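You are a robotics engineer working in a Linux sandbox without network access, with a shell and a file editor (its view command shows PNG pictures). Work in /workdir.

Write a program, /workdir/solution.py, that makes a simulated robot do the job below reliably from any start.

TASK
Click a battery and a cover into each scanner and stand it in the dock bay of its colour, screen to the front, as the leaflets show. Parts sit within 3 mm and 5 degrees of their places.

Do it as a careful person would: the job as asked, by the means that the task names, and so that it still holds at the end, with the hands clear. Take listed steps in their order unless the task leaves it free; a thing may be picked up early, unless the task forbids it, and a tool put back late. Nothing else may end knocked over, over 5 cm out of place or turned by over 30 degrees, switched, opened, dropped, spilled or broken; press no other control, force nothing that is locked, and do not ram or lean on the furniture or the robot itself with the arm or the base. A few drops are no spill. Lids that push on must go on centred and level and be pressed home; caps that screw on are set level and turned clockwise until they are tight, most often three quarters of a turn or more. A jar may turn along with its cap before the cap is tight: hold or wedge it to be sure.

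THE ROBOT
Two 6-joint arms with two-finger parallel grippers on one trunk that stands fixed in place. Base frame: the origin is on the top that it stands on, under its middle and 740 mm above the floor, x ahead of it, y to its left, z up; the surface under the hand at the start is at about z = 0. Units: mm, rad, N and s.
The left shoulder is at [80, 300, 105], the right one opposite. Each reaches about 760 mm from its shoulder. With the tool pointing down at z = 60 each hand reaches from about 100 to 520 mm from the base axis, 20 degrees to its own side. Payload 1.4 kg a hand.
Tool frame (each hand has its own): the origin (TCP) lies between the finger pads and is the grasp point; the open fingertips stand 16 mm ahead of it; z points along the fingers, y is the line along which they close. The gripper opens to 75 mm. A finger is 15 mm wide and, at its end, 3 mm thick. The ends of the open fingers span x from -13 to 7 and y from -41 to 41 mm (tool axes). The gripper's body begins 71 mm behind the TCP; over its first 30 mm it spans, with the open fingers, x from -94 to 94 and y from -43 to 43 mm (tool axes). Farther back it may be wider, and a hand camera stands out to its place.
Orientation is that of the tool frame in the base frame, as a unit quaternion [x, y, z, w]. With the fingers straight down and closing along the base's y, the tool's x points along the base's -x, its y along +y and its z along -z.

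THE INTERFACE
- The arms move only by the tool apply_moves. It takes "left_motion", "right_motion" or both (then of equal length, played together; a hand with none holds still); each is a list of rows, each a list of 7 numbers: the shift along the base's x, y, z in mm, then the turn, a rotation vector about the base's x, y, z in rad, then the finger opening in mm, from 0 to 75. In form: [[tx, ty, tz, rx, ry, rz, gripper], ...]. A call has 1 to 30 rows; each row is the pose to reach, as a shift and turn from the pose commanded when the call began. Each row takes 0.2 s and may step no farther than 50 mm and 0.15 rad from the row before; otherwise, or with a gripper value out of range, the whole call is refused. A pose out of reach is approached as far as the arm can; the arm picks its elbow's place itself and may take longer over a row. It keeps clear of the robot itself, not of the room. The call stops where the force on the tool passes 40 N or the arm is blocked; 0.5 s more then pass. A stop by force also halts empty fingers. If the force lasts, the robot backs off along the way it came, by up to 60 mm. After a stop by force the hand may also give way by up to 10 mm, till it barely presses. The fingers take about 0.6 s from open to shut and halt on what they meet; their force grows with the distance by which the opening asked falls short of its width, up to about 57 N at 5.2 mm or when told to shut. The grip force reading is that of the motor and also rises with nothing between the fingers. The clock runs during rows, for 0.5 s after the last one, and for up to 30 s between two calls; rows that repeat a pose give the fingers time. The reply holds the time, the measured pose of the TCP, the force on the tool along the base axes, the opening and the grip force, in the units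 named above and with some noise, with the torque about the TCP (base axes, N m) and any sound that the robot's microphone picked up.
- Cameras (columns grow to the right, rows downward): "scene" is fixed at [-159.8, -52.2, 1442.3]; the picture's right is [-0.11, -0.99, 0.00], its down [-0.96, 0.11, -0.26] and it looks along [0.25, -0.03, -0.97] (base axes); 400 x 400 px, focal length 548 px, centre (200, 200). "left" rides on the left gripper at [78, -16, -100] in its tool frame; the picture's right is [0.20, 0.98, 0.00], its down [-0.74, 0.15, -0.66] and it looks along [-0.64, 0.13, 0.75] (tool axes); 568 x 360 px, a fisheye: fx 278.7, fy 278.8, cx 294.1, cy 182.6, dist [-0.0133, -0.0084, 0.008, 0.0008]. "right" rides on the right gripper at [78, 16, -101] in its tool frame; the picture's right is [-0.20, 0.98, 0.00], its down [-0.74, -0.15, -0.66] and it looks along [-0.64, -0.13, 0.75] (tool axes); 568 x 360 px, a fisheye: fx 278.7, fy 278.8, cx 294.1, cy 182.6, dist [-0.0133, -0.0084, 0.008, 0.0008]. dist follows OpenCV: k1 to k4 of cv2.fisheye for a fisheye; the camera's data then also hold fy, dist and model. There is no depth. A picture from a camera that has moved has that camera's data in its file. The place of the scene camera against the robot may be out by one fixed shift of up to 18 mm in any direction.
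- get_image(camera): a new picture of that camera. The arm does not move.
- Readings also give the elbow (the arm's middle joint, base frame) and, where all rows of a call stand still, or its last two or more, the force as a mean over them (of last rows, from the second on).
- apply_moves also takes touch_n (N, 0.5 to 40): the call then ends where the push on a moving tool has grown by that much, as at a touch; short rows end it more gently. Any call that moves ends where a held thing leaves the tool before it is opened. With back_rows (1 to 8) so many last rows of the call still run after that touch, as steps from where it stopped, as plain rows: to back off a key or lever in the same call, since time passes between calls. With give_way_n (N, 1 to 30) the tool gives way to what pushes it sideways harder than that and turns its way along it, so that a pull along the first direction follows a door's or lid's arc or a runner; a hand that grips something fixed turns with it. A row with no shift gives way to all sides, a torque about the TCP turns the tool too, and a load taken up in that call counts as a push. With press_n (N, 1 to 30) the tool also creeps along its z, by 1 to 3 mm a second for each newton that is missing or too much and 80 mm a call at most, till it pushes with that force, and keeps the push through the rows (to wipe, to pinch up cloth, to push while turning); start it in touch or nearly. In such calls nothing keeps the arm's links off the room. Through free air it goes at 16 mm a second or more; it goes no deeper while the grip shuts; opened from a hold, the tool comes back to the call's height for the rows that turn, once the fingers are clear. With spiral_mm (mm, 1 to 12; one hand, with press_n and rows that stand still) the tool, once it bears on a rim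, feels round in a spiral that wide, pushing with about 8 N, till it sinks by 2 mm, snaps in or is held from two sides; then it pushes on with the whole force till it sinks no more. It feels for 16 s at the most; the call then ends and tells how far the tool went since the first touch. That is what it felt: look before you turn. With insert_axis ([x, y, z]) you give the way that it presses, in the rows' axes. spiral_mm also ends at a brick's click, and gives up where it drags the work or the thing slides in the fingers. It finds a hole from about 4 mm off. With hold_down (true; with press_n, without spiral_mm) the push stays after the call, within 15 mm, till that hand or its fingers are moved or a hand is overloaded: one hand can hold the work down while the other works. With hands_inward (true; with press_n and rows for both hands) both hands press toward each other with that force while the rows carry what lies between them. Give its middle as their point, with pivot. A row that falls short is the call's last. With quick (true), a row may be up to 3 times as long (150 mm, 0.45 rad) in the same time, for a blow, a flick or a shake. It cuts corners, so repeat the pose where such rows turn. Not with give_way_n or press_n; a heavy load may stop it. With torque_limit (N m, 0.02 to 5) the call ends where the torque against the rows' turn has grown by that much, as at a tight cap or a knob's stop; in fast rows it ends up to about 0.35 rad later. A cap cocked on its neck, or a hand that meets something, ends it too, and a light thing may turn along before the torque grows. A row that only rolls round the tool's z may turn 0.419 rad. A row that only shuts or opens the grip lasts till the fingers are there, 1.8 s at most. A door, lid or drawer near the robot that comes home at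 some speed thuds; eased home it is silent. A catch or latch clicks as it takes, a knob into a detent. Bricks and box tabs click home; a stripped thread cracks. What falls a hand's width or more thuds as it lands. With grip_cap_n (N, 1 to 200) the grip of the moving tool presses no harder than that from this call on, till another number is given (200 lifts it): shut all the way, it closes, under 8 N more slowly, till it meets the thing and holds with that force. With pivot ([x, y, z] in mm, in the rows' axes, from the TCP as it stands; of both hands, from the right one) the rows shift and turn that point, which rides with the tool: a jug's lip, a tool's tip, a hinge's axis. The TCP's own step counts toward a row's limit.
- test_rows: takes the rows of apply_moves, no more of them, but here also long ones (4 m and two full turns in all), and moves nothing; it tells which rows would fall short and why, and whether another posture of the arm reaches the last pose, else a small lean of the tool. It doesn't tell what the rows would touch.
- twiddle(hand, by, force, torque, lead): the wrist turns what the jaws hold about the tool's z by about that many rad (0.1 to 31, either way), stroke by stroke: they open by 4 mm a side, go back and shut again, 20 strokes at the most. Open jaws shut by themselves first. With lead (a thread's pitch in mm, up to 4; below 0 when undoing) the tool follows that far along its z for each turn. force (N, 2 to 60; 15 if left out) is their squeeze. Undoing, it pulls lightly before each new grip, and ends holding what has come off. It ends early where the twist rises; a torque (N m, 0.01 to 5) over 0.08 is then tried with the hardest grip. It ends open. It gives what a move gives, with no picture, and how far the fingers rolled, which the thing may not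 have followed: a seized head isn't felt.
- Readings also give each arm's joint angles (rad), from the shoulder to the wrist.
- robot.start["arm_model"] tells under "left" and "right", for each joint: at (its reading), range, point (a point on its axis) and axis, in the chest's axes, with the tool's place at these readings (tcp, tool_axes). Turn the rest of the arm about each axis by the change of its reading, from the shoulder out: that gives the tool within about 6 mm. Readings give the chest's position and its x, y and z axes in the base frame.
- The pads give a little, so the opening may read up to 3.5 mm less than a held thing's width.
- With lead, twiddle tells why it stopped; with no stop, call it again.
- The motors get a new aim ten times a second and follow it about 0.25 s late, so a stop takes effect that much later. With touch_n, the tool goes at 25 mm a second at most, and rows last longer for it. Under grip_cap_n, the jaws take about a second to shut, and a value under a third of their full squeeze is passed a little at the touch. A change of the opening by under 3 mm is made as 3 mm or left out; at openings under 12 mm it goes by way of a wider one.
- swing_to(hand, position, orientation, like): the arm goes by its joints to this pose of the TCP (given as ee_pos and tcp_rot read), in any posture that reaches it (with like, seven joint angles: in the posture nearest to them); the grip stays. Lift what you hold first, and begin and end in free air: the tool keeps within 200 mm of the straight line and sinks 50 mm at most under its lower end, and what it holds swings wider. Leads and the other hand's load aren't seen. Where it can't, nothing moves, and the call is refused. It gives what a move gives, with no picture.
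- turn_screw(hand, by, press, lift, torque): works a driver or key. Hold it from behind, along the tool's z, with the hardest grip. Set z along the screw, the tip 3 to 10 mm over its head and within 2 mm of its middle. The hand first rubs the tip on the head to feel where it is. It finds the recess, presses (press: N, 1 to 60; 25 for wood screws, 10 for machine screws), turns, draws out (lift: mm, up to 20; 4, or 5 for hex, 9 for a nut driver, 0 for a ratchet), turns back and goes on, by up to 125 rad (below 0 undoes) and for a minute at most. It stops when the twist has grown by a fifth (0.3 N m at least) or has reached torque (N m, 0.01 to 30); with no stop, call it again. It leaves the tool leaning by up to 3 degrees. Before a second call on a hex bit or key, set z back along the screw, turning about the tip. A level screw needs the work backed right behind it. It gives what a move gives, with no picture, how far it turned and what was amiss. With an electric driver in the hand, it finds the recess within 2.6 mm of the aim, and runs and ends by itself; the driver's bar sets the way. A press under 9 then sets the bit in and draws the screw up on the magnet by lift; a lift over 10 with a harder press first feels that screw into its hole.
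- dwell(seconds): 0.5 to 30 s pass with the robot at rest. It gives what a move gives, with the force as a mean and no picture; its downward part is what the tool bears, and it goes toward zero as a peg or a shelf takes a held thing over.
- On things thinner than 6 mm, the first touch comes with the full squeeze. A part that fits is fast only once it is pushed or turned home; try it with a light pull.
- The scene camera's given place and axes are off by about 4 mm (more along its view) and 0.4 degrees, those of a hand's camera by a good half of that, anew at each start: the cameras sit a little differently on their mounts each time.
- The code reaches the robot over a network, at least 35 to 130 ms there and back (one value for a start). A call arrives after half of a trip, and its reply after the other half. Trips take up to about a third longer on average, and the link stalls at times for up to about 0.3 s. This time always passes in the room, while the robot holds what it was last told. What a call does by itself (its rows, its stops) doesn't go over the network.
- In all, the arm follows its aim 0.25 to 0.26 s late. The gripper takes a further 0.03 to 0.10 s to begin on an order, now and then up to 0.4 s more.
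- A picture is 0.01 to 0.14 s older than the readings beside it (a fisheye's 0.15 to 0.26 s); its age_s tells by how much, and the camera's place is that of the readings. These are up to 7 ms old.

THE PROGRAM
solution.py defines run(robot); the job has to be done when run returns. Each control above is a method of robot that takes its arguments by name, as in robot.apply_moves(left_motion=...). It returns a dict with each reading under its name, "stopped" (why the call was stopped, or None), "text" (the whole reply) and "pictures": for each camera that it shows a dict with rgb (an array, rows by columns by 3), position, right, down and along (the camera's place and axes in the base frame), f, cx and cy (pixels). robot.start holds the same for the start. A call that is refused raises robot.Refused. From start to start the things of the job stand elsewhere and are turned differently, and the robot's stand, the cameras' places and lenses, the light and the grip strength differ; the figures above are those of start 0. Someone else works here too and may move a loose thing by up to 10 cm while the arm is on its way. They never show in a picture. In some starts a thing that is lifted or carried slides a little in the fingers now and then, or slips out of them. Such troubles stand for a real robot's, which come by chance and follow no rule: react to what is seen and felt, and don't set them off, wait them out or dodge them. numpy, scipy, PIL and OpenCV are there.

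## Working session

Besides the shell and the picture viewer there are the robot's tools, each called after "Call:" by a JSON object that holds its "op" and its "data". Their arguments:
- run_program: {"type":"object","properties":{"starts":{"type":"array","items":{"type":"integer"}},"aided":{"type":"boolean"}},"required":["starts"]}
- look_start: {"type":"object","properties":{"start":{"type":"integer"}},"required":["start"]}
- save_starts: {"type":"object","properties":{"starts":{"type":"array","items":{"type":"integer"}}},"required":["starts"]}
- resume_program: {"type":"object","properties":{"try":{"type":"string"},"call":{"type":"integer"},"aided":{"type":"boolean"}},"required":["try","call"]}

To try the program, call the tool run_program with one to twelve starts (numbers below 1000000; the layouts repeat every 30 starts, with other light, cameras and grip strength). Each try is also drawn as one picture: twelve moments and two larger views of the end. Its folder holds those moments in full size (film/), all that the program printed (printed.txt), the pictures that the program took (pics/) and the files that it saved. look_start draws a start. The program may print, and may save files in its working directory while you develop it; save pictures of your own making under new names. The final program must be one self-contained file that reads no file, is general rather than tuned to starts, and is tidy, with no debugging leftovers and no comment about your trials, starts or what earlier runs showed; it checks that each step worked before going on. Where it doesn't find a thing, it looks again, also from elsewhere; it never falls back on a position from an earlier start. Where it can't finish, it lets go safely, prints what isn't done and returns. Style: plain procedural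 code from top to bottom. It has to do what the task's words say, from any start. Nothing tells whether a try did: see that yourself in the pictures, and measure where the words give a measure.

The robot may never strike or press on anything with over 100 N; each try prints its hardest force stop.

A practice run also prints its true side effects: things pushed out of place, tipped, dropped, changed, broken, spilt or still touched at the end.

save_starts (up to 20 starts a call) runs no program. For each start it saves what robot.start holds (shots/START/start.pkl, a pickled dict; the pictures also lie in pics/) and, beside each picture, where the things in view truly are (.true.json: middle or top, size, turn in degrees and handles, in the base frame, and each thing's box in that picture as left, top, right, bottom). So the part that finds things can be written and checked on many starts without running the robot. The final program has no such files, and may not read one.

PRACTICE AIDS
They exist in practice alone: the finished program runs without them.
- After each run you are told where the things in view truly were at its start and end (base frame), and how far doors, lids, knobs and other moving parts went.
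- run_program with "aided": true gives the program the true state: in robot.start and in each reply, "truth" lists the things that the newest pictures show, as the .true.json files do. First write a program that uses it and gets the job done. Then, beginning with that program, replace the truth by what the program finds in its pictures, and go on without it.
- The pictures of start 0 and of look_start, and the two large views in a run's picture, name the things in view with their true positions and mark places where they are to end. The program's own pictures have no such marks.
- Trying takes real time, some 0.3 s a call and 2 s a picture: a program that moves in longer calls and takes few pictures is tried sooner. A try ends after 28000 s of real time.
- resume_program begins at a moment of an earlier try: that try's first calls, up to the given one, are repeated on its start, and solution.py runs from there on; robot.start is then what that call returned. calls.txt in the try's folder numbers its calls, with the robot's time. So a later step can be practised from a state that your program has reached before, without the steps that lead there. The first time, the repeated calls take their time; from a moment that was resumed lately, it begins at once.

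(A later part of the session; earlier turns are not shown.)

```bash
cd /workdir && cat src/20_arm.py src/30_cam.py dev_survey.py
```

```text
# ---------------------------------------------------------------- arms

def set_up_arm(hand, start):
    model = start["arm_model"][hand]
    chest = frame(np.transpose(start["chest axes"]), start["chest position"])
    axis = np.array(model["axis"])[JOINTS] @ chest[:3, :3].T
    tool = frame(Rotation.from_matrix(np.transpose(model["tool_axes"])).as_matrix(), model["tcp"])
    arm = arms[hand] = {
        "at": np.array(model["at"])[JOINTS], "range": np.array(model["range"])[JOINTS],
        "point": apply(chest, np.array(model["point"])[JOINTS]), "axis": axis / np.linalg.norm(axis, axis=1)[:, None],
        "tool": chest @ tool, "first": 12 * HANDS.index(hand), "bias": np.zeros(12), "play": np.zeros(6),
        "opening": 75.0, "gap": start[hand + "_finger_gap"], "held": None}
    arm["square"] = arm["at"] * [0, 1, 1, 1, 0, 0] + [0, 0, 0, 0, np.pi / 2, 0]
    arm["q"] = joints_for(hand, read_pose(hand, start), exact=True)
    arm["stated mount"] = arm["mount"] = inverse(read_pose(hand, start)) @ camera_pose(start["pictures"][hand])
    tools, points, axes = chain(hand, arm["square"])
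    arm["plane"] = tools[0], points[0], axes[0]


def read_pose(hand, reply):
    return frame(Rotation.from_quat(reply[hand + "_tcp_rot"]).as_matrix(), reply[hand + "_ee_pos"])


def chain(hand, q):
    """Tool poses, points on the joints and joint axes for rows of joint angles."""
    arm, q = arms[hand], np.atleast_2d(q)
    pose, points, axes = np.tile(np.eye(4), (len(q), 1, 1)), [], []
    for j, (point, axis) in enumerate(zip(arm["point"], arm["axis"])):
        points.append(pose[:, :3, :3] @ point + pose[:, :3, 3])
        axes.append(pose[:, :3, :3] @ axis)
        rotation = turn(np.outer(q[:, j] - arm["at"][j], axis))
        pose = pose @ frame(rotation, point - rotation @ point)
    return pose @ arm["tool"], np.stack(points, 1), np.stack(axes, 1)


def jacobian(hand, q, place=None):
    """How a point that rides on the tool shifts, and how it turns, with each joint."""
    tools, points, axes = chain(hand, q)
    place = tools[0, :3, 3] if place is None else place
    return np.vstack([np.cross(axes[0], place - points[0]).T, axes[0].T])


def joints_for(hand, poses, exact=False):
    """Joint angles, elbow up, for one tool pose or many; nan where the arm is too short."""
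    arm = arms[hand]
    tool, point, axis = arm["plane"] if "plane" in arm else [part[0] for part in chain(hand, arm["square"])]
    wrist = point[4] + axis[4] * ((point[5] - point[4]) @ axis[4])
    motion = np.reshape(poses, (-1, 4, 4)) @ inverse(tool)
    reach = apply(motion, [wrist])[:, 0] - point[0]
    bearing = np.arctan2(reach[:, 1], reach[:, 0])
    lean = Rotation.from_matrix(tool[:3, :3] @ np.diag([-1.0, 1, -1]))
    rest = Rotation.from_rotvec(np.outer(-bearing, [0, 0, 1])) * Rotation.from_matrix(motion[:, :3, :3])
    pitch, sway, roll = (lean.inv() * rest * lean).as_euler("YXZ").T
    shoulder, elbow, knuckle, wrist = [complex(*(p - point[0])[::2]) for p in (point[1], point[2], point[3], wrist)]
    aim = np.hypot(reach[:, 0], reach[:, 1]) + 1j * reach[:, 2] - (wrist - knuckle) * np.exp(-1j * pitch) - shoulder
    upper, lower = elbow - shoulder, knuckle - elbow
    cosine = (abs(upper) ** 2 + abs(aim) ** 2 - abs(lower) ** 2) / (2 * abs(upper) * abs(aim))
    raised = abs(upper) * np.exp(1j * (np.angle(aim) + np.arccos(np.clip(cosine, -1, 1))))
    first, second = np.angle(upper / raised), np.angle(lower / (aim - raised))
    q = arm["square"] + np.c_[bearing * np.sign(axis[0, 2]), first, second - first, pitch - second,
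                              sway * np.sign(axis[4, 0]), roll * np.sign(axis[5, 2])]
    q[np.abs(cosine) > 1] = np.nan
    if np.ndim(poses) > 2:
        return q
    if exact and not np.isnan(q).any():
        now = chain(hand, q)[0][0]
        miss = np.r_[poses[:3, 3] - now[:3, 3], untwist(poses @ inverse(now))[3:]]
        q += np.linalg.lstsq(jacobian(hand, q), miss, rcond=1e-6)[0]
    return q[0]


def offset(hand):
    """What has to be added to the joint readings to give the true angles."""
    return arms[hand]["bias"][:6] + arms[hand]["bias"][6:]


def true_joints(hand):
    return arms[hand]["q"] + offset(hand)


def tool_pose(hand):
    return chain(hand, true_joints(hand))[0][0]


def joint_room(hand, q):
    """How far true joint angles stay from the nearest stop."""
    low, high = arms[hand]["range"].T + offset(hand)
    return np.nan_to_num(np.minimum(q - low, high - q).min(-1), nan=-1.0)


# ---------------------------------------------------------------- clearance

def hand_balls(hand, opening):
    """Balls (x, y, z, radius) in the tool frame that fill the hand. The first eight are the fingers' ends."""
    ends = [(5, 1.5, 14, 2), (-5, 1.5, 14, 2), (4, 2.5, 4, 3), (-14, 2, 4, 3)]
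    finger = [(3, 3.5, -9, 4), (-10, 3, -6, 4), (-23, 2, -8, 4), (0, 6, -26, 7), (-36, 3, -26, 7), (-4, 11, -48, 12),
              (-30, 8, -48, 11), (-58, 6, -48, 10), (-88, 11, -62, 13), (-4, 11, -64, 13), (-46, 11, -64, 13)]
    balls = [(x, s * (opening / 2 + y), z, r) for part in (ends, finger) for s in (-1, 1) for x, y, z, r in part]
    balls += [(x, y, -80, 15) for x in (-15, -78) for y in (-32, 0, 32)]
    balls += [(80, -16 * SIDE[hand], -100, 15), (52, -12 * SIDE[hand], -106, 9), (20, -8 * SIDE[hand], -110, 9)]
    return np.array(balls + [(-45, 0, z, 33) for z in (-100, -135, -170, -205)], float)


def arm_balls(hand, q, opening):
    """Centres (rows of q, balls, 3) and radii of the balls that fill the hand and then the forearm."""
    tools, points, _ = chain(hand, q)
    balls = hand_balls(hand, opening)
    links = [points[:, 4]] + [points[:, 2] + (points[:, 3] - points[:, 2]) * t for t in np.linspace(1, 0, 6)]
    centres = np.concatenate([apply(tools, balls[:, :3]), np.stack(links, 1)], 1)
    return centres, np.r_[balls[:, 3], [38] * 7], tools, points


def load_balls(kind):
    """Balls that fill a part, in its own frame."""
    width, length, height = SIZE[kind]
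    r = height / 2 if kind != "scanner" else 9
    balls = [(x, y, r, r) for x in np.linspace(r - width / 2, width / 2 - r, 3)
             for y in np.linspace(r - length / 2, length / 2 - r, int(length / 16) + 1)]
    if kind == "scanner":
        balls += [(x, y, 22, 10) for x in (-17, 17) for y in (-27, 0, 27, 62)]
    return np.array(balls, float)


def blocks(skip=()):
    """Pose of the middle and half size of a box round everything that stands on the table."""
    found = []
    for thing in things:
        if thing["kind"] == "dock":
            parts = [((0, 1, 6), (200, 35, 6)), ((0, 0, 20), (168, 17, 20))]
        else:
            width, length, height = SIZE[thing["kind"]]
            height = 32 if thing.get("cover") else height
            parts = [((0, 0, height / 2), (width / 2, length / 2, height / 2))]
        if not thing["hand"] and not any(thing is other for other in skip):
            found += [(thing["pose"] @ shift(*middle), np.array(half)) for middle, half in parts]
    return found


def block_distance(points, pose, half):
    out = np.abs(apply(inverse(pose), points)) - half
    return np.linalg.norm(np.maximum(out, 0), axis=-1) + np.minimum(out.max(-1), 0)


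def line_distance(points, first, last):
    first, last = np.asarray(first, float)[..., None, :], np.asarray(last, float)[..., None, :]
    along = np.clip(((points - first) * (last - first)).sum(-1) / ((last - first) ** 2).sum(-1), 0, 1)
    return np.linalg.norm(points - first - along[..., None] * (last - first), axis=-1)


def leaflet_distance(points):
    """Distance from the leaflets, which lean back behind the dock."""
    dock = find("dock")
    foot = dock["pose"][0, 3] + 25 if dock else 440
    return np.maximum((foot + 0.36 * points[..., 2] - points[..., 0]) * 0.94, points[..., 2] - 275)


def clearance(hand, q, opening, load=None, skip=(), partner=True):
    """Least room round the arm, and round a load (kind, pose in the tool frame), for rows of true joint angles."""
    centres, radii, tools, points = arm_balls(hand, q, opening)
    above = np.where(np.arange(len(radii)) < 8, 99, centres[..., 2] - radii).min(1)
    own = len(radii) - 7
    base = arms[hand]["point"][0] * [1, 1, 0]
    body = np.minimum(line_distance(centres[:, :own], base, base + [0, 0, 70]) - 58,
                      line_distance(centres[:, :own], points[:, 1], points[:, 2]) - 33)
    room = np.minimum(above, (body - radii[:own]).min(1))
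    if load:
        balls = load_balls(load[0])
        carried = apply(tools @ load[1], balls[:, :3])
        room = np.minimum(room, (line_distance(carried, base, base + [0, 0, 110]) - 45 - balls[:, 3]).min(1))
        centres, radii = np.concatenate([centres, carried], 1), np.r_[radii, balls[:, 3]]
    gaps = [line_distance(centres, [0, 0, -40], [0, 0, 15]) - 56, line_distance(centres, [0, 0, 0], [0, 0, 700]) - 26,
            leaflet_distance(centres)]
    gaps += [block_distance(centres, pose, half) for pose, half in blocks(skip)]
    if partner:
        others, sizes, _, joints = arm_balls(OTHER[hand], true_joints(OTHER[hand]), arms[OTHER[hand]]["gap"])
        gaps.append((np.linalg.norm(centres[:, :, None] - others[0], axis=-1) - sizes).min(-1))
        gaps.append(line_distance(centres, joints[0, 1], joints[0, 2]) - 45)
    return np.minimum(room, (np.min(gaps, 0) - radii).min(1))


def load_of(hand):
    held = arms[hand]["held"]
    return held and (held["kind"], held["grip"])


# ---------------------------------------------------------------- motion

def note_joints(hand, q, commanded=0.0):
    """Takes in a new reading, and tracks how far each joint's aim leads it and how stale its slop has become."""
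    arm = arms[hand]
    if np.isnan(q).any():
        return
    moved = q - arm["q"]
    lead = np.clip(arm["play"] + commanded - moved, -1.5 * PLAY, 1.5 * PLAY)
    sliding = np.clip(np.abs(moved) / 0.02, 0, 1)
    arm["play"] = lead + sliding * (np.sign(moved) * PLAY - lead)
    arm["q"] = q
    keep = np.exp(-np.linalg.norm(moved) / 0.4 - np.minimum(np.abs(moved), 0.005) * 20)
    rows = arm["first"] + 6 + np.arange(6)
    arm["bias"][6:] *= keep
    world["spread"][rows] *= keep[:, None]
    world["spread"][:, rows] *= keep
    world["spread"][rows, rows] += (1 - keep ** 2) * SLOP ** 2
    if arm["held"]:
        arm["held"]["pose"] = tool_pose(hand) @ arm["held"]["grip"]


def rows_for(hand, aims, opening):
    """Rows of apply_moves that take the joints' aims through these values."""
    arm = arms[hand]
    tools = chain(hand, np.vstack([arm["q"] + arm["play"], aims]))[0]
    turns = Rotation.from_matrix(tools[1:, :3, :3] @ tools[0, :3, :3].T).as_rotvec()
    return np.c_[tools[1:, :3, 3] - tools[0, :3, 3], turns, np.full(len(turns), opening)].tolist()


def command(hand, aims, **options):
    """One call of apply_moves."""
    arm = arms[hand]
    before = arm["q"] + arm["play"]
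    reply = world["robot"].apply_moves(**{hand + "_motion": rows_for(hand, aims, arm["opening"])}, **options)
    note_joints(hand, joints_for(hand, read_pose(hand, reply), exact=True), aims[-1] - before)
    arm["gap"] = reply[hand + "_finger_gap"]
    return reply


def follow(hand, path, speed=40.0, rest=2, **options):
    """Runs along rows of true joint angles, at this many mm a row. Each aim leads its joint by the friction."""
    arm = arms[hand]
    path = np.vstack([true_joints(hand), path])
    tools = chain(hand, path)[0]
    turned = Rotation.from_matrix(tools[1:, :3, :3] @ np.swapaxes(tools[:-1, :3, :3], 1, 2)).magnitude()
    length = np.maximum(np.linalg.norm(np.diff(tools[:, :3, 3], axis=0), axis=1) / speed, turned / min(0.11, speed / 250))
    length = np.r_[0, np.cumsum(length + 1e-6)]
    steps = np.linspace(0, length[-1], int(np.ceil(length[-1])) + 1)
    path = np.transpose([np.interp(steps, length, column) for column in path.T]) - offset(hand)
    reply, lead, aims = None, arm["play"], []
    for last, q in zip(path, path[1:]):
        lead = lead + np.clip(np.abs(q - last) / 0.002, 0, 1) * (np.sign(q - last) * PLAY - lead)
        aims.append(q + lead)
    aims += aims[-1:] * rest
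    for first in range(0, len(aims), 24):
        reply = command(hand, aims[first:first + 24], **options)
        if reply["stopped"]:
            break
    return reply


def straight(hand, first, last, step=12.0):
    """True joint angles along the straight line between two tool poses, without the first."""
    spin = untwist(last @ inverse(first))[3:]
    count = int(max(np.linalg.norm(last[:3, 3] - first[:3, 3]) / step, np.linalg.norm(spin) / 0.1)) + 1
    t = np.linspace(0, 1, count + 1)[1:, None]
    q = joints_for(hand, frame(turn(t * spin) @ first[:3, :3], first[:3, 3] + t * (last[:3, 3] - first[:3, 3])))
    q[-1] = joints_for(hand, last, exact=True)
    return q


def checked(reply):
    if reply["stopped"]:
        raise Trouble("the move was stopped: " + reply["stopped"])
    return reply


def slide(hand, goal, speed=12.0, **options):
    """Goes straight to a tool pose nearby."""
    path = straight(hand, tool_pose(hand), goal, step=5.0)
    if joint_room(hand, path).min() < -0.02:
        raise Trouble("a pose is out of reach")
    return follow(hand, path, speed, **options)


def swing(first, last):
    count = int(np.abs(last - first).max() / 0.035) + 1
    return first + np.linspace(0, 1, count + 1)[1:, None] * (last - first)


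def ways(hand, goal):
    """Paths to a tool pose, the plainest first: up, across by the joints, and down."""
    here, q = tool_pose(hand), true_joints(hand)
    middle = np.array([0, 0.1, 1.25, 1.1, np.pi / 2, 0])
    for height in (0, 70, 100, 140, 190):
        ends = [shift(z=max(0, height - pose[2, 3])) @ pose for pose in (here, goal)]
        up, down = straight(hand, here, ends[0]), straight(hand, goal, ends[1])[::-1]
        up, down = np.vstack([q, up]), np.vstack([down, joints_for(hand, goal, exact=True)])
        up = up[np.minimum.accumulate(joint_room(hand, up)) > min(0.03, joint_room(hand, q) - 0.001)]
        down = down[np.minimum.accumulate(joint_room(hand, down[::-1]))[::-1] > 0.01]
        if not len(up) or not len(down):
            continue
        yield np.vstack([up, swing(up[-1], down[0]), down])
        across = straight(hand, chain(hand, up[-1])[0][0], chain(hand, down[0])[0][0])
        if joint_room(hand, across).min() > 0.02 and np.abs(np.diff(np.vstack([up[-1], across]), axis=0)).max() < 0.3:
            yield np.vstack([up, across, down])
        for share in (0.5, 0.0, 1.0) if height > 100 else ():
            between = up[-1] + share * (down[0] - up[-1])
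            via = np.r_[between[0], middle[1:5], between[5]]
            yield np.vstack([up, swing(up[-1], via), swing(via, down[0]), down])


def plan_way(hand, goal, skip=()):
    """The first path that keeps clear of everything and that the robot accepts, or None."""
    for path in ways(hand, goal):
        room = clearance(hand, path, max(arms[hand]["gap"], arms[hand]["opening"]), load_of(hand), skip)
        places = chain(hand, path)[0][:, :3, 3]
        from_start, from_goal = [np.linalg.norm(places - end, axis=1) for end in (places[0], places[-1])]
        need = np.minimum(14, np.minimum(room[0] - 1.5 + 0.1 * from_start, room[-1] - 1.5 + 0.1 * from_goal))
        if (room >= need).all() and (places[:, 2] > min(places[0, 2], places[-1, 2], 60) - 3).all():
            if accepted(hand, path):
                return path
    return None


def accepted(hand, path):
    aims = path[np.linspace(0, len(path) - 1, min(len(path), 24)).round().astype(int)] - offset(hand)
    reply = world["robot"].test_rows(**{hand + "_motion": rows_for(hand, aims, arms[hand]["opening"])})
    return not any("fall short" in key for key in reply)


def travel(hand, goal, skip=()):
    path = plan_way(hand, goal, skip)
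    if path is None:
        raise Trouble("no clear way for the %s hand" % hand)
    checked(follow(hand, path, 26.0 if arms[hand]["held"] else 38.0))


def set_fingers(hand, opening):
    arm = arms[hand]
    arm["opening"] = float(opening)
    return command(hand, [arm["q"] + arm["play"]] * 4)


def find(kind, colour=None):
    return next((thing for thing in things if thing["kind"] == kind and thing["colour"] == colour), None)


# ---------------------------------------------------------------- cameras

def camera_pose(picture):
    axes = np.transpose([picture["right"], picture["down"], picture["along"]])
    return frame(Rotation.from_matrix(axes).as_matrix(), picture["position"])


import pickle
def run(robot):
    world.update(robot=robot, spread=np.zeros((24+3*SLOTS,)*2))
    for h in HANDS: set_up_arm(h, robot.start)
    out=open('out.txt','w'); L=[('start',None,None,{k:v for k,v in robot.start.items() if k!='pictures'})]
    for h in HANDS:
        s=SIDE[h]
        for x,y,z,yaw,tilt in [(300,300,160,0,10),(270,400,150,85,0),(240,340,150,85,0),(250,300,150,-85,0),(250,130,150,-105,0),(300,130,160,-10,10)]:
            goal=pointing([x,s*y,z],np.radians(s*yaw),np.radians(tilt))
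            try: travel(h,goal)
            except Trouble as e: print(h,x,y,e,file=out); continue
            print(h,untwist(inverse(goal)@tool_pose(h))*[1,1,1,57,57,57],file=out)
            L.append(('s',h,robot.get_image(camera=h)['pictures'][h],arms[h]['gap']))
        travel(h,pointing([300,s*330,160],0,0.2))
    pickle.dump(L,open('log.pkl','wb'))
```

```bash
cd /workdir && cat cam.py vis.py
```

```text
import numpy as np, cv2, pickle
from scipy.spatial.transform import Rotation as Rot
np.set_printoptions(precision=2,suppress=True,linewidth=170)
def rv(v): return Rot.from_rotvec(v).as_matrix()
def lg(R): return Rot.from_matrix(R).as_rotvec()
def frame(R,p):
    T=np.eye(4); T[:3,:3]=R; T[:3,3]=p; return T
def inv(T): return frame(T[:3,:3].T,-T[:3,:3].T@T[:3,3])
def tf(T,P): return np.asarray(P)@T[:3,:3].T+T[:3,3]
def campose(p): return frame(Rot.from_matrix(np.array([p['right'],p['down'],p['along']]).T).as_matrix(),p['position'])
def project(p,P):
    r=np.hypot(P[...,0],P[...,1])+1e-9; th=np.arctan2(r,P[...,2]); k=p['dist']; t2=th*th
    s=th*(1+t2*(k[0]+t2*(k[1]+t2*(k[2]+t2*k[3]))))/r
    return np.stack([p['cx']+p['f']*s*P[...,0],p['cy']+p['fy']*s*P[...,1]],-1)
def rays(p,uv):
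    uv=np.asarray(uv,float); x=(uv[...,0]-p['cx'])/p['f']; y=(uv[...,1]-p['cy'])/p['fy']; d=np.hypot(x,y)+1e-12; th=d.copy(); k=p['dist']
    for _ in range(5):
        t2=th*th; th=d/(1+t2*(k[0]+t2*(k[1]+t2*(k[2]+t2*k[3]))))
    return np.stack([np.sin(th)*x/d,np.sin(th)*y/d,np.cos(th)],-1)
def ortho(p,Tco,z,xr,yr,res=8):
    xs=np.arange(xr[0],xr[1],1/res); ys=np.arange(yr[1],yr[0],-1/res)
    X,Y=np.meshgrid(xs,ys); uv=project(p,tf(Tco,np.stack([X,Y,X*0+z],-1))).astype(np.float32)
    return cv2.remap(p['rgb'],uv[...,0],uv[...,1],cv2.INTER_CUBIC)
from cam import *
from scipy.spatial import ConvexHull
PAL={'table':(170,160,135),'red':(150,50,48),'yellow':(165,135,35),'green':(50,120,70),'blue':(55,90,165),'black':(58,58,62),
     'grey':(165,165,168),'label':(190,190,192),'hand':(60,60,65),'finger':(60,60,65)}
def tones(rgb):
    l=np.log(np.asarray(rgb,np.float32)+np.float32(12))
    return np.stack([l.mean(-1),2*(l[...,0]-l[...,1]),2*(l[...,2]-l[...,1])],-1)
def solid(points,stuff,radius=0.):
    pts=np.array(points,float); hull=ConvexHull(pts); eq=hull.equations
    E=[(tri[(k+1)%3],tri[(k+2)%3],f,g) for f,(tri,near) in enumerate(zip(hull.simplices,hull.neighbors)) for k,g in enumerate(near) if g>f and eq[f,:3]@eq[g,:3]<0.9999]
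    E=np.array(E); n=np.unique(eq[:,:3].round(5)+0.,axis=0)
    if radius:
        b=eq[E[:,2],:3]+eq[E[:,3],:3]; n=np.vstack([n,b/np.linalg.norm(b,axis=1)[:,None]])
    return dict(pts=pts,ends=E[:,:2],faces=eq[E[:,2:],:3],n=n,d=(pts@n.T).max(0)+radius,stuff=stuff,radius=radius)
def prism(outline,z0,z1,stuff): return solid([(x,y,z) for z in (z0,z1) for x,y in outline],stuff)
def box(x,y,z,stuff,r=0.): return solid([(a,b,c) for a in (x[0]+r,x[1]-r) for b in (y[0]+r,y[1]-r) for c in (z[0]+r,z[1]-r)],stuff,r)
def entry(s,eye,dirs,grow=0.):
    gap=s['d']+grow-s['n']@eye; rate=dirs@s['n'].T
    t=gap/np.where(np.abs(rate)<1e-9,1e-9,rate)
    tin=np.where(rate<0,t,-np.inf).max(1); tout=np.where(rate>=0,t,np.inf).min(1)
    return np.where((tin<tout)&(tout>0),tin,np.inf)
def outline(pic,model,T,others,step=2.5):
    """T cam<-body; others [(T cam<-body, model)]"""
    eye=inv(T)[:3,3]; rows=[]
    for k,s in enumerate(model):
        if s.get('mute'): continue
        a,b=s['pts'][s['ends'][:,0]],s['pts'][s['ends'][:,1]]
        side=np.einsum('efi,ei->ef',s['faces'],a-eye)
        for e in np.flatnonzero(side[:,0]*side[:,1]<0):
            ln=np.linalg.norm(b[e]-a[e])
            if ln<3: continue
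            m=max(1,int(ln/step)); t=(0.8+(np.arange(m)+.5)/m*(ln-1.6))/ln
            out=np.cross(b[e]-a[e],a[e]-eye); out*=np.sign(out@s['faces'][e].sum(0))/np.linalg.norm(out)
            rows.append(np.c_[a[e]+t[:,None]*(b[e]-a[e])+s['radius']*out,np.tile(np.r_[out,k,s['ends'][e]],(m,1)),t])
    A=np.vstack(rows); P=A[:,:3]; own=A[:,6].astype(int)
    C=tf(T,P); dist=np.linalg.norm(C,axis=1); dirs=C/dist[:,None]
    uv=project(pic,C); nrm=project(pic,tf(T,P+0.2*A[:,3:6]))-uv
    along=np.cross(A[:,3:6]@T[:3,:3].T,dirs); tan=project(pic,C+0.2*along)-uv; tan/=np.linalg.norm(tan,axis=1)[:,None]
    nrm-=tan*(nrm*tan).sum(1)[:,None]; nrm/=np.linalg.norm(nrm,axis=1)[:,None]
    H,W=pic['rgb'].shape[:2]
    ok=(uv[:,0]>4)&(uv[:,0]<W-5)&(uv[:,1]>4)&(uv[:,1]<H-5)&(dirs[:,2]>0.55)
    hits=[];stuff=[]
    for To,mo in [(T,model)]+list(others):
        e=inv(To)[:3,3]; d=dirs@To[:3,:3]
        for s in mo:
            hits.append(entry(s,e,d,1.2 if s['stuff']=='hand' else 0.)); stuff.append(s['stuff'])
    hits=np.array(hits+[dist+1e4]).T; stuff.append('table'); hits[np.arange(len(P)),own]=np.inf
    first=hits.argmin(1); stuff=np.array(stuff)
    ok&=(hits.min(1)>dist-0.7)&(stuff[first]!=stuff[own])&(stuff[first]!='hand')
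    tone=tones([PAL[s] for s in stuff]); step_=tone[first]-tone[own]
    return dict(P=P[ok],uv=uv[ok],nrm=nrm[ok],step=step_[ok],raw=A[ok],total=len(P))
def match(pic,o,reach):
    if 'tones' not in pic:
        pic['soft']=cv2.GaussianBlur(pic['rgb'].astype(np.float32),(0,0),0.6); pic['tones']=tones(pic['soft'])
    s=np.arange(-reach-3,reach+3.01,0.5); tan=o['nrm'][:,::-1]*[1,-1]
    at=(o['uv'][:,None]+s[None,:,None]*o['nrm'][:,None])
    def prof(im): return sum(cv2.remap(im,(at+k*tan[:,None]).astype(np.float32),None,cv2.INTER_LINEAR,borderMode=cv2.BORDER_REPLICATE) for k in (-1.2,0,1.2))/3
    size=np.linalg.norm(o['step'],axis=1)
    line=np.einsum('nsc,nc->ns',prof(pic['tones']),o['step']/size[:,None])
    rise=line[:,8:-4]-line[:,4:-8]; ss=s[6:-6]
    best=(np.minimum(rise,0.5*size[:,None]+0.1*rise)*np.exp(-0.5*(ss/reach)**2)).argmax(1); i=np.arange(len(best))
    rgb=prof(pic['soft']); near=rgb[i[:,None],best[:,None]+np.arange(13)]
    axis=near[:,9:11].mean(1)-near[:,2:4].mean(1)
    v=np.einsum('nsc,nc->ns',near,axis); g=np.maximum(v[:,2:]-v[:,:-2],0)[:,1:-1]
    g=np.maximum(g-0.4*g.max(1)[:,None],0)+1e-9
    off=ss[best]+(g*np.arange(-2,2.1,.5)).sum(1)/g.sum(1)
    strength=np.clip(rise[i,best]/(0.04+0.12*size)-0.5,0,1)
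    return off,strength
def twist(x): return frame(rv(x[3:]),x[:3])
def jac(pic,T,P,nrm):
    C=tf(T,P); uv=project(pic,C)
    G=np.stack([((project(pic,C+0.01*T[:3,k])-uv)*nrm).sum(1)/0.01 for k in range(3)],1)
    return np.c_[G,np.cross(P,G)],uv
def fit(pic,model,T0,others,prior,reaches=(10,6,3,2),T=None):
    T=T0.copy() if T is None else T
    for reach in reaches:
        o=outline(pic,model,T,others)
        if len(o['P'])<8: return T,0,None,0
        off,st=match(pic,o,reach); goal=o['uv']+off[:,None]*o['nrm']
        for scale in (0.8,0.4,0.25,0.2):
            J,uv=jac(pic,T,o['P'],o['nrm']); r=((goal-uv)*o['nrm']).sum(1)
            w=st/(1+(r/(scale*reach))**2)**2/(0.3*reach)**2
            info=J.T@(J*w[:,None]); D=inv(T)@T0
            T=T@twist(np.linalg.solve(info+prior,J.T@(w*r)+prior@np.r_[D[:3,3],lg(D[:3,:3])]))
    return T,float((st*(np.abs(r)<1.0)).mean()),info,len(r)
def draw(im,pic,model,T,others,s=3,reach=2):
    o=outline(pic,model,T,others)
    if len(o['P'])==0: return
    off,st=match(pic,o,reach)
    for uv,f,q in zip(o['uv'],off,st):
        cv2.circle(im,tuple(((uv+.5)*s*4-2).astype(int)),4,(0,255,0) if abs(f)<0.6 and q>.5 else (255,255,0) if abs(f)<1.2 and q>.5 else (255,0,255),-1,cv2.LINE_AA,2)
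DIM=dict(bh=20,br=3,hw=25,h0=46,h1=74,hr=3,rw=23,r0=-31,r1=35,rh=23,sw=28,sl=75,hz=28,
  cutx=7,cuty=17,t0=4,t1=13,tw=5,tx=0,lw=15,l0=-25,l1=17,
  pitch=85,yw=34,yd=16,yh=40,pl=175,p0=-40,p1=35,ph=10,
  fk=7.5,fkz=-12,fo=24,foz=-52,ft=2.5,ff=-3,fx=7,ffx=-50,fz=16,cw=26,cl=36,ch=14,aw=18,al=28,ah=18)
def scanner(c,D=DIM):
    return [box((-D['sw'],D['sw']),(-D['sl'],D['sl']),(0,D['bh']),c,D['br']),box((-D['hw'],D['hw']),(D['h0'],D['h1']),(12,D['hz']),c,D['hr']),box((-D['rw'],D['rw']),(D['r0'],D['r1']),(D['bh'],D['rh']),'black')]
def battery(D=DIM):
    w,l,h=D['aw'],D['al'],D['ah']
    return [prism([(-w,-l),(w,-l),(w,D['cuty']),(D['cutx'],l),(-w,l)],0,h,'grey'),prism([(D['tx']-D['tw'],D['t0']),(D['tx']+D['tw'],D['t0']),(D['tx'],D['t1'])],h,h+.1,'black')]
def cover(D=DIM): return [box((-D['cw'],D['cw']),(-D['cl'],D['cl']),(0,D['ch']),'black')]
def dock(D=DIM):
    return [box((-D['pl'],D['pl']),(D['p0'],D['p1']),(0,D['ph']),'black')]+[box(((k-1.5)*D['pitch']-D['yw'],(k-1.5)*D['pitch']+D['yw']),(-D['yd'],D['yd']),(D['ph'],D['yh']),c) for k,c in enumerate(['red','yellow','green','blue'])]
def gripper(gap,stuff='hand',D=DIM):
    out=[]
    for sg in (-1,1):
        x=D['fx']; kx=D['ff']+(D['ffx']-D['ff'])*(16-D['fkz'])/56
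        tip=[(x,0,D['fz']),(x,D['ft'],D['fz']),(D['ff'],0,D['fz']),(D['ff'],D['ft'],D['fz'])]
        knee=[(x,0,D['fkz']),(x,D['fk'],D['fkz']),(kx,0,D['fkz']),(kx,D['ft'],D['fkz'])]
        base=[(x,D['fo'],D['foz']),(x,D['fo'],-70),(x,0,-70),(D['ffx'],0,-40),(-75,0,-70),(-75,D['fo'],-70)]
        for P in (tip+knee,knee+base): out.append(solid([(a,sg*(b+gap/2),c) for a,b,c in P],stuff))
    out.append(box((-94,8),(-66,66),(-130,-62),'hand')); out[-1]['mute']=True
    return out
```

Call:
{"op": "run_program", "data": {"starts": [1,2,4,5,7,10]}}

```text
start 1: the program ran to its end; ended at 45 s after 41 calls; force stops 0; side effects: none; picture: runs/008_start1/film.png
truly, at the start (base frame, mm): parcel scanner middle [249.0, -56.0, 14.0], turned -92.0 degrees; parcel scanner middle [201.0, -254.0, 14.0], turned -90.0 degrees; parcel scanner middle [236.0, 38.0, 14.0], turned -81.0 degrees; parcel scanner middle [199.0, -176.0, 14.0], turned -90.0 degrees; scanner battery middle [133.0, 131.0, 9.0], turned -98.0 degrees; battery cover middle [166.0, -376.0, 7.0], turned -79.0 degrees; scanner battery middle [190.0, 216.0, 9.0], turned 53.0 degrees; battery cover middle [317.0, -561.0, 7.0], turned -161.0 degrees; scanner battery middle [330.0, 132.0, 9.0], turned 67.0 degrees; battery cover middle [306.0, -376.0, 7.0], turned -96.0 degrees; scanner battery middle [328.0, 213.0, 9.0], turned -44.0 degrees; battery cover middle [346.0, -460.0, 7.0], turned -95.0 degrees; leaflet middle [556.0, -343.0, 133.0], turned -92.0 degrees; leaflet middle [554.0, 123.0, 133.0], turned -90.0 degrees; trial parcel middle [755.0, 358.0, 35.0], turned 86.0 degrees; trial parcel middle [745.0, -452.0, 23.0], turned 83.0 degrees
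truly, at the end (base frame, mm): parcel scanner middle [249.0, -56.0, 14.0], turned -92.0 degrees; parcel scanner middle [201.0, -254.0, 14.0], turned -90.0 degrees; parcel scanner middle [236.0, 38.0, 14.0], turned -81.0 degrees; parcel scanner middle [199.0, -176.0, 14.0], turned -90.0 degrees; scanner battery middle [133.0, 131.0, 9.0], turned -98.0 degrees; battery cover middle [166.0, -376.0, 7.0], turned -79.0 degrees; scanner battery middle [190.0, 216.0, 9.0], turned 53.0 degrees; battery cover middle [317.0, -561.0, 7.0], turned -161.0 degrees; scanner battery middle [330.0, 132.0, 9.0], turned 67.0 degrees; battery cover middle [306.0, -376.0, 7.0], turned -96.0 degrees; scanner battery middle [328.0, 213.0, 9.0], turned -44.0 degrees; battery cover middle [346.0, -460.0, 7.0], turned -95.0 degrees; leaflet middle [556.0, -343.0, 133.0], turned -92.0 degrees; leaflet middle [554.0, 123.0, 133.0], turned -90.0 degrees

start 2: the program ran to its end; ended at 46 s after 42 calls; force stops 0; side effects: none; picture: runs/008_start2/film.png
truly, at the start (base frame, mm): parcel scanner middle [261.0, -62.0, 14.0], turned -86.0 degrees; parcel scanner middle [322.0, -273.0, 14.0], turned -96.0 degrees; parcel scanner middle [274.0, 42.0, 14.0], turned -82.0 degrees; parcel scanner middle [318.0, -186.0, 14.0], turned -90.0 degrees; scanner battery middle [228.0, 131.0, 9.0], turned -49.0 degrees; battery cover middle [161.0, -327.0, 7.0], turned -95.0 degrees; scanner battery middle [183.0, 226.0, 9.0], turned -116.0 degrees; battery cover middle [151.0, -419.0, 7.0], turned -121.0 degrees; scanner battery middle [455.0, 185.0, 9.0], turned -86.0 degrees; battery cover middle [266.0, -356.0, 7.0], turned -80.0 degrees; scanner battery middle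 [445.0, 247.0, 9.0], turned -110.0 degrees; battery cover middle [348.0, -465.0, 7.0], turned -31.0 degrees; leaflet middle [604.0, -347.0, 133.0], turned -90.0 degrees; leaflet middle [603.0, 118.0, 133.0], turned -89.0 degrees; trial parcel middle [795.0, -452.0, 23.0], turned 83.0 degrees
truly, at the end (base frame, mm): parcel scanner middle [261.0, -62.0, 14.0], turned -86.0 degrees; parcel scanner middle [322.0, -273.0, 14.0], turned -96.0 degrees; parcel scanner middle [274.0, 42.0, 14.0], turned -82.0 degrees; parcel scanner middle [318.0, -186.0, 14.0], turned -90.0 degrees; scanner battery middle [228.0, 131.0, 9.0], turned -49.0 degrees; battery cover middle [161.0, -327.0, 7.0], turned -95.0 degrees; scanner battery middle [183.0, 226.0, 9.0], turned -116.0 degrees; battery cover middle [151.0, -419.0, 7.0], turned -121.0 degrees; scanner battery middle [455.0, 185.0, 9.0], turned -86.0 degrees; battery cover middle [266.0, -356.0, 7.0], turned -80.0 degrees; scanner battery middle [445.0, 247.0, 9.0], turned -110.0 degrees; battery cover middle [348.0, -465.0, 7.0], turned -31.0 degrees; leaflet middle [604.0, -347.0, 133.0], turned -90.0 degrees; leaflet middle [603.0, 118.0, 133.0], turned -89.0 degrees

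start 4: the program ran to its end; ended at 46 s after 40 calls; force stops 0; side effects: none; picture: runs/008_start4/film.png
truly, at the start (base frame, mm): parcel scanner middle [251.0, -133.0, 14.0], turned -88.0 degrees; parcel scanner middle [320.0, -329.0, 14.0], turned -86.0 degrees; parcel scanner middle [241.0, -43.0, 14.0], turned -90.0 degrees; parcel scanner middle [309.0, -209.0, 14.0], turned -88.0 degrees; scanner battery middle [254.0, 79.0, 9.0], turned 178.0 degrees; battery cover middle [181.0, -360.0, 7.0], turned -84.0 degrees; scanner battery middle [125.0, 104.0, 9.0], turned -160.0 degrees; battery cover middle [223.0, -513.0, 7.0], turned 90.0 degrees; scanner battery middle [323.0, 26.0, 9.0], turned -83.0 degrees; battery cover middle [375.0, -414.0, 7.0], turned -88.0 degrees; scanner battery middle [440.0, 182.0, 9.0], turned -107.0 degrees; battery cover middle [372.0, -499.0, 7.0], turned -76.0 degrees; leaflet middle [603.0, -368.0, 133.0], turned -93.0 degrees; leaflet middle [598.0, 94.0, 133.0], turned -87.0 degrees; trial parcel middle [805.0, 308.0, 120.0], turned 81.0 degrees; trial parcel middle [805.0, 308.0, 35.0], turned 86.0 degrees
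truly, at the end (base frame, mm): parcel scanner middle [251.0, -133.0, 14.0], turned -88.0 degrees; parcel scanner middle [320.0, -329.0, 14.0], turned -86.0 degrees; parcel scanner middle [241.0, -43.0, 14.0], turned -90.0 degrees; parcel scanner middle [309.0, -209.0, 14.0], turned -88.0 degrees; scanner battery middle [254.0, 79.0, 9.0], turned 178.0 degrees; battery cover middle [181.0, -360.0, 7.0], turned -84.0 degrees; scanner battery middle [125.0, 104.0, 9.0], turned -160.0 degrees; battery cover middle [223.0, -513.0, 7.0], turned 90.0 degrees; scanner battery middle [323.0, 26.0, 9.0], turned -83.0 degrees; battery cover middle [375.0, -414.0, 7.0], turned -88.0 degrees; scanner battery middle [440.0, 182.0, 9.0], turned -107.0 degrees; battery cover middle [372.0, -499.0, 7.0], turned -76.0 degrees; leaflet middle [603.0, -368.0, 133.0], turned -93.0 degrees; leaflet middle [598.0, 94.0, 133.0], turned -87.0 degrees

start 5: the program ran to its end; ended at 49 s after 42 calls; force stops 0; side effects: none; picture: runs/008_start5/film.png
truly, at the start (base frame, mm): parcel scanner middle [320.0, -12.0, 14.0], turned -97.0 degrees; parcel scanner middle [290.0, -205.0, 14.0], turned -87.0 degrees; parcel scanner middle [320.0, 96.0, 14.0], turned 98.0 degrees; parcel scanner middle [327.0, -120.0, 14.0], turned -85.0 degrees; scanner battery middle [189.0, 160.0, 9.0], turned -84.0 degrees; battery cover middle [197.0, -291.0, 7.0], turned -90.0 degrees; scanner battery middle [244.0, 273.0, 9.0], turned -88.0 degrees; battery cover middle [247.0, -431.0, 7.0], turned -72.0 degrees; scanner battery middle [278.0, 195.0, 9.0], turned -90.0 degrees; battery cover middle [324.0, -309.0, 7.0], turned -95.0 degrees; scanner battery middle [370.0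, 238.0, 9.0], turned 155.0 degrees; battery cover middle [363.0, -399.0, 7.0], turned -78.0 degrees; leaflet middle [612.0, -325.0, 133.0], turned -90.0 degrees; leaflet middle [604.0, 173.0, 133.0], turned -90.0 degrees; trial parcel middle [795.0, 248.0, 25.0], turned 98.0 degrees; trial parcel middle [803.0, 406.0, 88.0], turned 97.0 degrees
truly, at the end (base frame, mm): parcel scanner middle [320.0, -12.0, 14.0], turned -97.0 degrees; parcel scanner middle [290.0, -205.0, 14.0], turned -87.0 degrees; parcel scanner middle [320.0, 96.0, 14.0], turned 98.0 degrees; parcel scanner middle [327.0, -120.0, 14.0], turned -85.0 degrees; scanner battery middle [189.0, 160.0, 9.0], turned -84.0 degrees; battery cover middle [197.0, -291.0, 7.0], turned -90.0 degrees; scanner battery middle [244.0, 273.0, 9.0], turned -88.0 degrees; battery cover middle [247.0, -431.0, 7.0], turned -72.0 degrees; scanner battery middle [278.0, 195.0, 9.0], turned -90.0 degrees; battery cover middle [324.0, -309.0, 7.0], turned -95.0 degrees; scanner battery middle [370.0, 238.0, 9.0], turned 155.0 degrees; battery cover middle [363.0, -399.0, 7.0], turned -78.0 degrees; leaflet middle [612.0, -325.0, 133.0], turned -90.0 degrees; leaflet middle [604.0, 173.0, 133.0], turned -90.0 degrees

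start 7: the program ran to its end; ended at 45 s after 42 calls; force stops 0; side effects: none; picture: runs/008_start7/film.png
truly, at the start (base frame, mm): parcel scanner middle [269.0, -10.0, 14.0], turned -81.0 degrees; parcel scanner middle [318.0, -208.0, 14.0], turned -83.0 degrees; parcel scanner middle [274.0, 107.0, 14.0], turned -100.0 degrees; parcel scanner middle [294.0, -109.0, 14.0], turned -84.0 degrees; scanner battery middle [245.0, 188.0, 9.0], turned -87.0 degrees; battery cover middle [216.0, -305.0, 7.0], turned -120.0 degrees; scanner battery middle [162.0, 213.0, 9.0], turned 166.0 degrees; battery cover middle [229.0, -436.0, 7.0], turned -68.0 degrees; scanner battery middle [446.0, 252.0, 9.0], turned 86.0 degrees; battery cover middle [371.0, -323.0, 7.0], turned -108.0 degrees; scanner battery middle [349.0, 304.0, 9.0], turned -67.0 degrees; battery cover middle [391.0, -450.0, 7.0], turned -84.0 degrees; leaflet middle [604.0, -297.0, 133.0], turned -90.0 degrees; leaflet middle [612.0, 187.0, 133.0], turned -91.0 degrees; trial parcel middle [795.0, 248.0, 25.0], turned 98.0 degrees; trial parcel middle [803.0, 406.0, 88.0], turned 97.0 degrees
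truly, at the end (base frame, mm): parcel scanner middle [269.0, -10.0, 14.0], turned -81.0 degrees; parcel scanner middle [318.0, -208.0, 14.0], turned -83.0 degrees; parcel scanner middle [274.0, 107.0, 14.0], turned -100.0 degrees; parcel scanner middle [294.0, -109.0, 14.0], turned -84.0 degrees; scanner battery middle [245.0, 188.0, 9.0], turned -87.0 degrees; battery cover middle [216.0, -305.0, 7.0], turned -120.0 degrees; scanner battery middle [162.0, 213.0, 9.0], turned 166.0 degrees; battery cover middle [229.0, -436.0, 7.0], turned -68.0 degrees; scanner battery middle [446.0, 252.0, 9.0], turned 86.0 degrees; battery cover middle [371.0, -323.0, 7.0], turned -108.0 degrees; scanner battery middle [349.0, 304.0, 9.0], turned -67.0 degrees; battery cover middle [391.0, -450.0, 7.0], turned -84.0 degrees; leaflet middle [604.0, -297.0, 133.0], turned -90.0 degrees; leaflet middle [612.0, 187.0, 133.0], turned -91.0 degrees

start 10: the program ran to its end; ended at 45 s after 40 calls; force stops 0; side effects: none; picture: runs/008_start10/film.png
truly, at the start (base frame, mm): parcel scanner middle [303.0, -129.0, 14.0], turned -95.0 degrees; parcel scanner middle [266.0, -289.0, 14.0], turned -90.0 degrees; parcel scanner middle [297.0, -43.0, 14.0], turned 93.0 degrees; parcel scanner middle [295.0, -210.0, 14.0], turned -88.0 degrees; scanner battery middle [284.0, 59.0, 9.0], turned -25.0 degrees; battery cover middle [227.0, -371.0, 7.0], turned -72.0 degrees; scanner battery middle [217.0, 156.0, 9.0], turned -121.0 degrees; battery cover middle [169.0, -453.0, 7.0], turned -90.0 degrees; scanner battery middle [442.0, 113.0, 9.0], turned -157.0 degrees; battery cover middle [377.0, -402.0, 7.0], turned -77.0 degrees; scanner battery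 middle [318.0, 204.0, 9.0], turned -73.0 degrees; battery cover middle [418.0, -529.0, 7.0], turned 108.0 degrees; leaflet middle [604.0, -397.0, 133.0], turned -90.0 degrees; leaflet middle [604.0, 73.0, 133.0], turned -90.0 degrees; trial parcel middle [803.0, 306.0, 88.0], turned 97.0 degrees; trial parcel middle [805.0, 308.0, 120.0], turned 81.0 degrees
truly, at the end (base frame, mm): parcel scanner middle [303.0, -129.0, 14.0], turned -95.0 degrees; parcel scanner middle [266.0, -289.0, 14.0], turned -90.0 degrees; parcel scanner middle [297.0, -43.0, 14.0], turned 93.0 degrees; parcel scanner middle [295.0, -210.0, 14.0], turned -88.0 degrees; scanner battery middle [284.0, 59.0, 9.0], turned -25.0 degrees; battery cover middle [227.0, -371.0, 7.0], turned -72.0 degrees; scanner battery middle [217.0, 156.0, 9.0], turned -121.0 degrees; battery cover middle [169.0, -453.0, 7.0], turned -90.0 degrees; scanner battery middle [442.0, 113.0, 9.0], turned -157.0 degrees; battery cover middle [377.0, -402.0, 7.0], turned -77.0 degrees; scanner battery middle [318.0, 204.0, 9.0], turned -73.0 degrees; battery cover middle [418.0, -529.0, 7.0], turned 108.0 degrees; leaflet middle [604.0, -397.0, 133.0], turned -90.0 degrees; leaflet middle [604.0, 73.0, 133.0], turned -90.0 degrees
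```

```bash
cd /workdir && cat runs/008_start1/out.txt runs/008_start4/out.txt; ls runs/008_start1 runs/008_start1/pics; cat mont.py; cat runs/008_start1/calls.txt | head -50
```

```text
left [-0.03472956  1.7        -0.19696156 -0.09368922 -0.324927    0.23705432]
left 270 400 the move was stopped: stopped in row 15 (left hand): the arm was blocked (forearm on something outside); the commanded pose is now the measured one
left [ 0.15566121 -0.51552868 -6.29999982  1.87709327 -1.37332494  2.04569784]
left [ 1.12945718  2.00607244  3.40000014  0.73503774 -0.20986582  1.10578455]
left [-4.39657184  2.52391686 -2.89999987 -1.49587297 -0.86035121  0.36413353]
left [ 0.08848809  4.2924759   1.40599446  0.05508181  0.54443809 -0.4467741 ]
right [ 1.68607028 -0.3        -2.53123824 -0.23705432 -0.324927   -0.09368922]
right [2.02228057 0.97997785 4.70000544 0.63018723 0.35025432 0.21686406]
right [-1.63253002 -0.84550832 -2.79999341 -0.56017239 -0.1051381   0.05579813]
right [ 1.03975585  0.41095307  1.00000717 -0.32220311  0.01406702 -0.86132176]
right [-1.43824232 -3.90530725 -3.49999455  0.61190042 -0.32586984 -0.27351594]
right [ 0.70691834 -0.24334871  2.00774856 -0.40418021  0.17864224  0.02125963]
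left [ 2.3057382   0.60000002 -1.3204478  -0.09367242 -0.55194719  0.2370118 ]
left 270 400 the move was stopped: stopped in row 15 (left hand): the arm was blocked (forearm on something outside); the commanded pose is now the measured one
left 240 340 the move was stopped: stopped in row 4 (left hand): the arm was blocked; the commanded pose is now the measured one
left [ 1.24023284 -2.70218976  0.30000051  1.34383001  0.62321896  1.10573887]
left [-8.65407643 -2.54694482  0.90000044 -0.15980319  0.02103859  0.27351913]
left [-5.06681424  8.14986949 -1.34052226 -0.07784143  0.21568126 -0.32101998]
right [ 0.01808661 -2.50000003 -5.08032221  0.09370579 -0.09782519 -0.23709623]
right [2.7544829  0.64251417 6.50000242 0.23809506 0.0910861  0.37795368]
right [ 0.92272109 -0.22041807 -3.89999713 -0.39232864 -0.25931987 -0.18941522]
right [-1.32120246 -0.18555576  2.70000331 -0.09806304 -0.3989431  -0.78371129]
right [ 0.26761229 -2.93059431  3.30000254  0.07570858  0.66076915 -0.2042968 ]
right [ 1.07171602 -1.76123719 -2.72753824  0.33367309 -0.1038394   0.29855676]
runs/008_start1:
calls.txt
film
film.png
log.pkl
out.txt
pics
printed.txt
solution.py

runs/008_start1/pics:
000_left.json
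000_left.png
000_right.json
000_right.png
000_scene.json
000_scene.png
003_left.json
003_left.png
009_left.json
009_left.png
014_left.json
014_left.png
017_left.json
017_left.png
021_left.json
021_left.png
026_right.json
026_right.png
030_right.json
030_right.png
033_right.json
033_right.png
038_right.json
038_right.png
041_right.json
041_right.png
045_right.json
045_right.png
import sys, cv2, numpy as np
def mont(ims,out,cols=2,scale=1.0,rot=True,labels=None,gain=1.0):
    L=[]
    for k,im in enumerate(ims):
        if rot and im.shape[1]==568: im=im[::-1,::-1]
        im=np.clip(im.astype(float)*gain,0,255).astype(np.uint8)
        im=cv2.resize(im,None,fx=scale,fy=scale,interpolation=cv2.INTER_CUBIC)
        if labels: cv2.putText(im,str(labels[k]),(4,14),cv2.FONT_HERSHEY_SIMPLEX,0.5,(0,255,255),1)
        L.append(im)
    H=max(i.shape[0] for i in L); W=max(i.shape[1] for i in L)
    L=[cv2.copyMakeBorder(i,0,H-i.shape[0],0,W-i.shape[1],0) for i in L]
    while len(L)%cols: L.append(L[0]*0)
    cv2.imwrite(out,np.vstack([np.hstack(L[r:r+cols]) for r in range(0,len(L),cols)]))
if __name__=='__main__':
    out,cols,scale,d=sys.argv[1],int(sys.argv[2]),float(sys.argv[3]),sys.argv[4]
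    mont([cv2.imread(f'{d}/{n}.png') for n in sys.argv[5:]],out,cols,scale,labels=sys.argv[5:],gain=1.25)
1 0.1 s test_rows
2 1.6 s apply_moves
3 1.7 s get_image
4 1.7 s test_rows
5 5.2 s apply_moves
6 5.3 s test_rows
7 6.6 s apply_moves
8 6.7 s get_image
9 6.8 s test_rows
10 12.1 s apply_moves
11 13.7 s apply_moves
12 13.7 s get_image
13 13.8 s test_rows
14 15.7 s apply_moves
15 15.8 s get_image
16 15.8 s test_rows
17 20.0 s apply_moves
18 20.0 s get_image
19 20.1 s test_rows
20 22.2 s apply_moves
21 22.3 s test_rows
22 23.9 s apply_moves
23 23.9 s get_image
24 24.0 s test_rows
25 27.7 s apply_moves
26 27.8 s get_image
27 27.8 s test_rows
28 29.2 s apply_moves
29 29.2 s get_image
30 29.3 s test_rows
31 34.6 s apply_moves
32 36.2 s apply_moves
33 36.2 s get_image
34 36.3 s test_rows
35 38.3 s apply_moves
36 38.3 s get_image
37 38.4 s test_rows
38 42.5 s apply_moves
39 42.6 s get_image
40 42.6 s test_rows
41 44.8 s apply_moves
```

View /workdir/runs/008_start4/film.png

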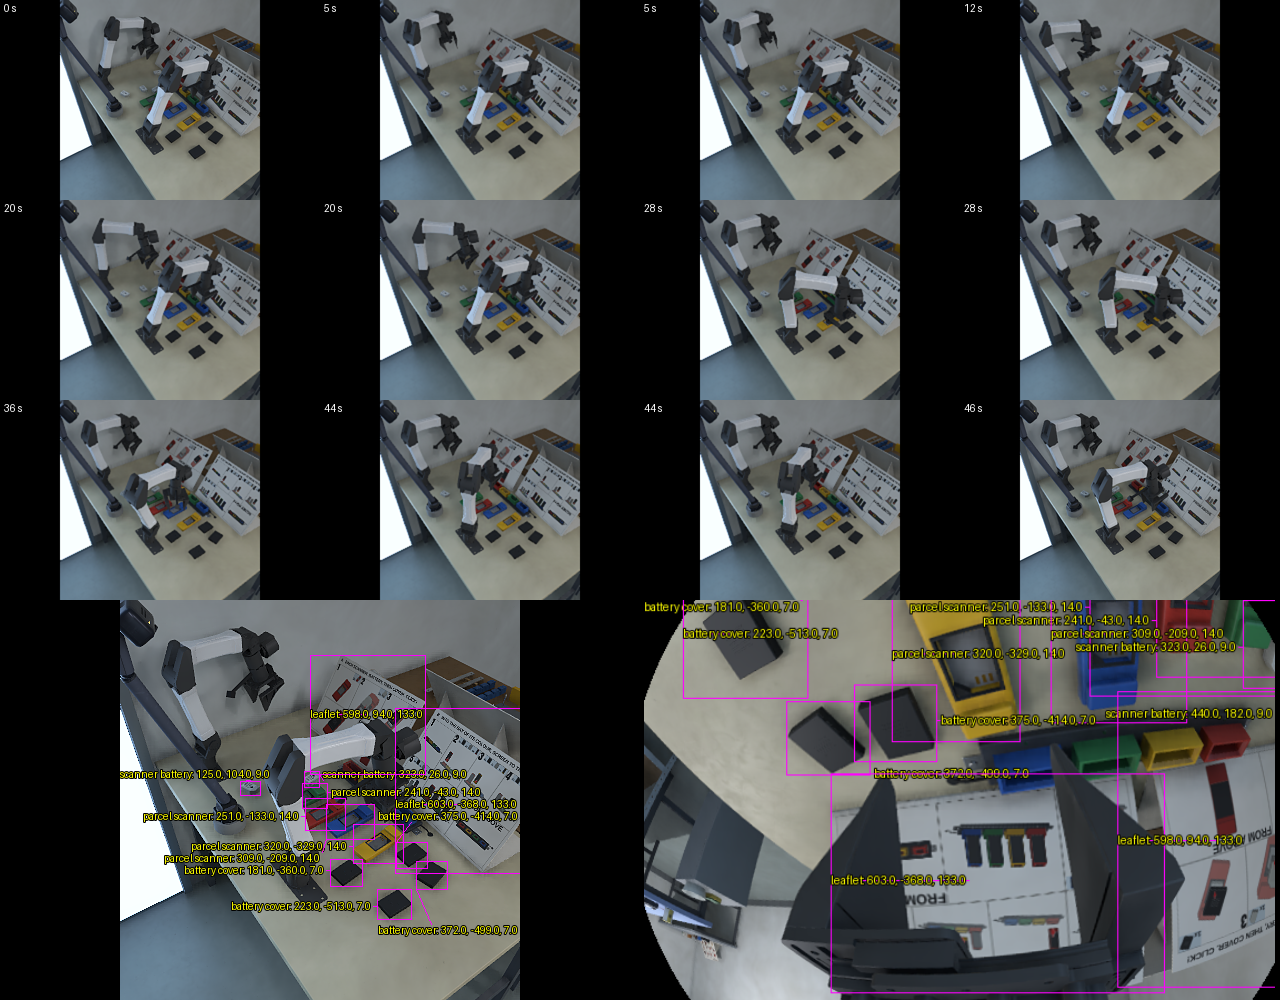

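```bash
cd /workdir && for s in 2 5 7 10; do grep -H stopped runs/008_start$s/out.txt; done; cat runs/008_start4/printed.txt; ls runs/008_start4/film runs/008_start4/pics | grep png
```

```text
runs/008_start10/out.txt:left 270 400 the move was stopped: stopped in row 15 (left hand): the arm was blocked (forearm on something outside); the commanded pose is now the measured one
runs/008_start10/out.txt:left 240 340 the move was stopped: stopped in row 5 (left hand): the arm was blocked; the commanded pose is now the measured one
00_0s.png
01_5s.png
02_5s.png
03_12s.png
04_20s.png
05_20s.png
06_28s.png
07_28s.png
08_36s.png
09_44s.png
10_44s.png
11_46s.png
000_left.png
000_right.png
000_scene.png
003_left.png
013_left.png
016_left.png
020_left.png
025_right.png
029_right.png
032_right.png
037_right.png
040_right.png
044_right.png
```

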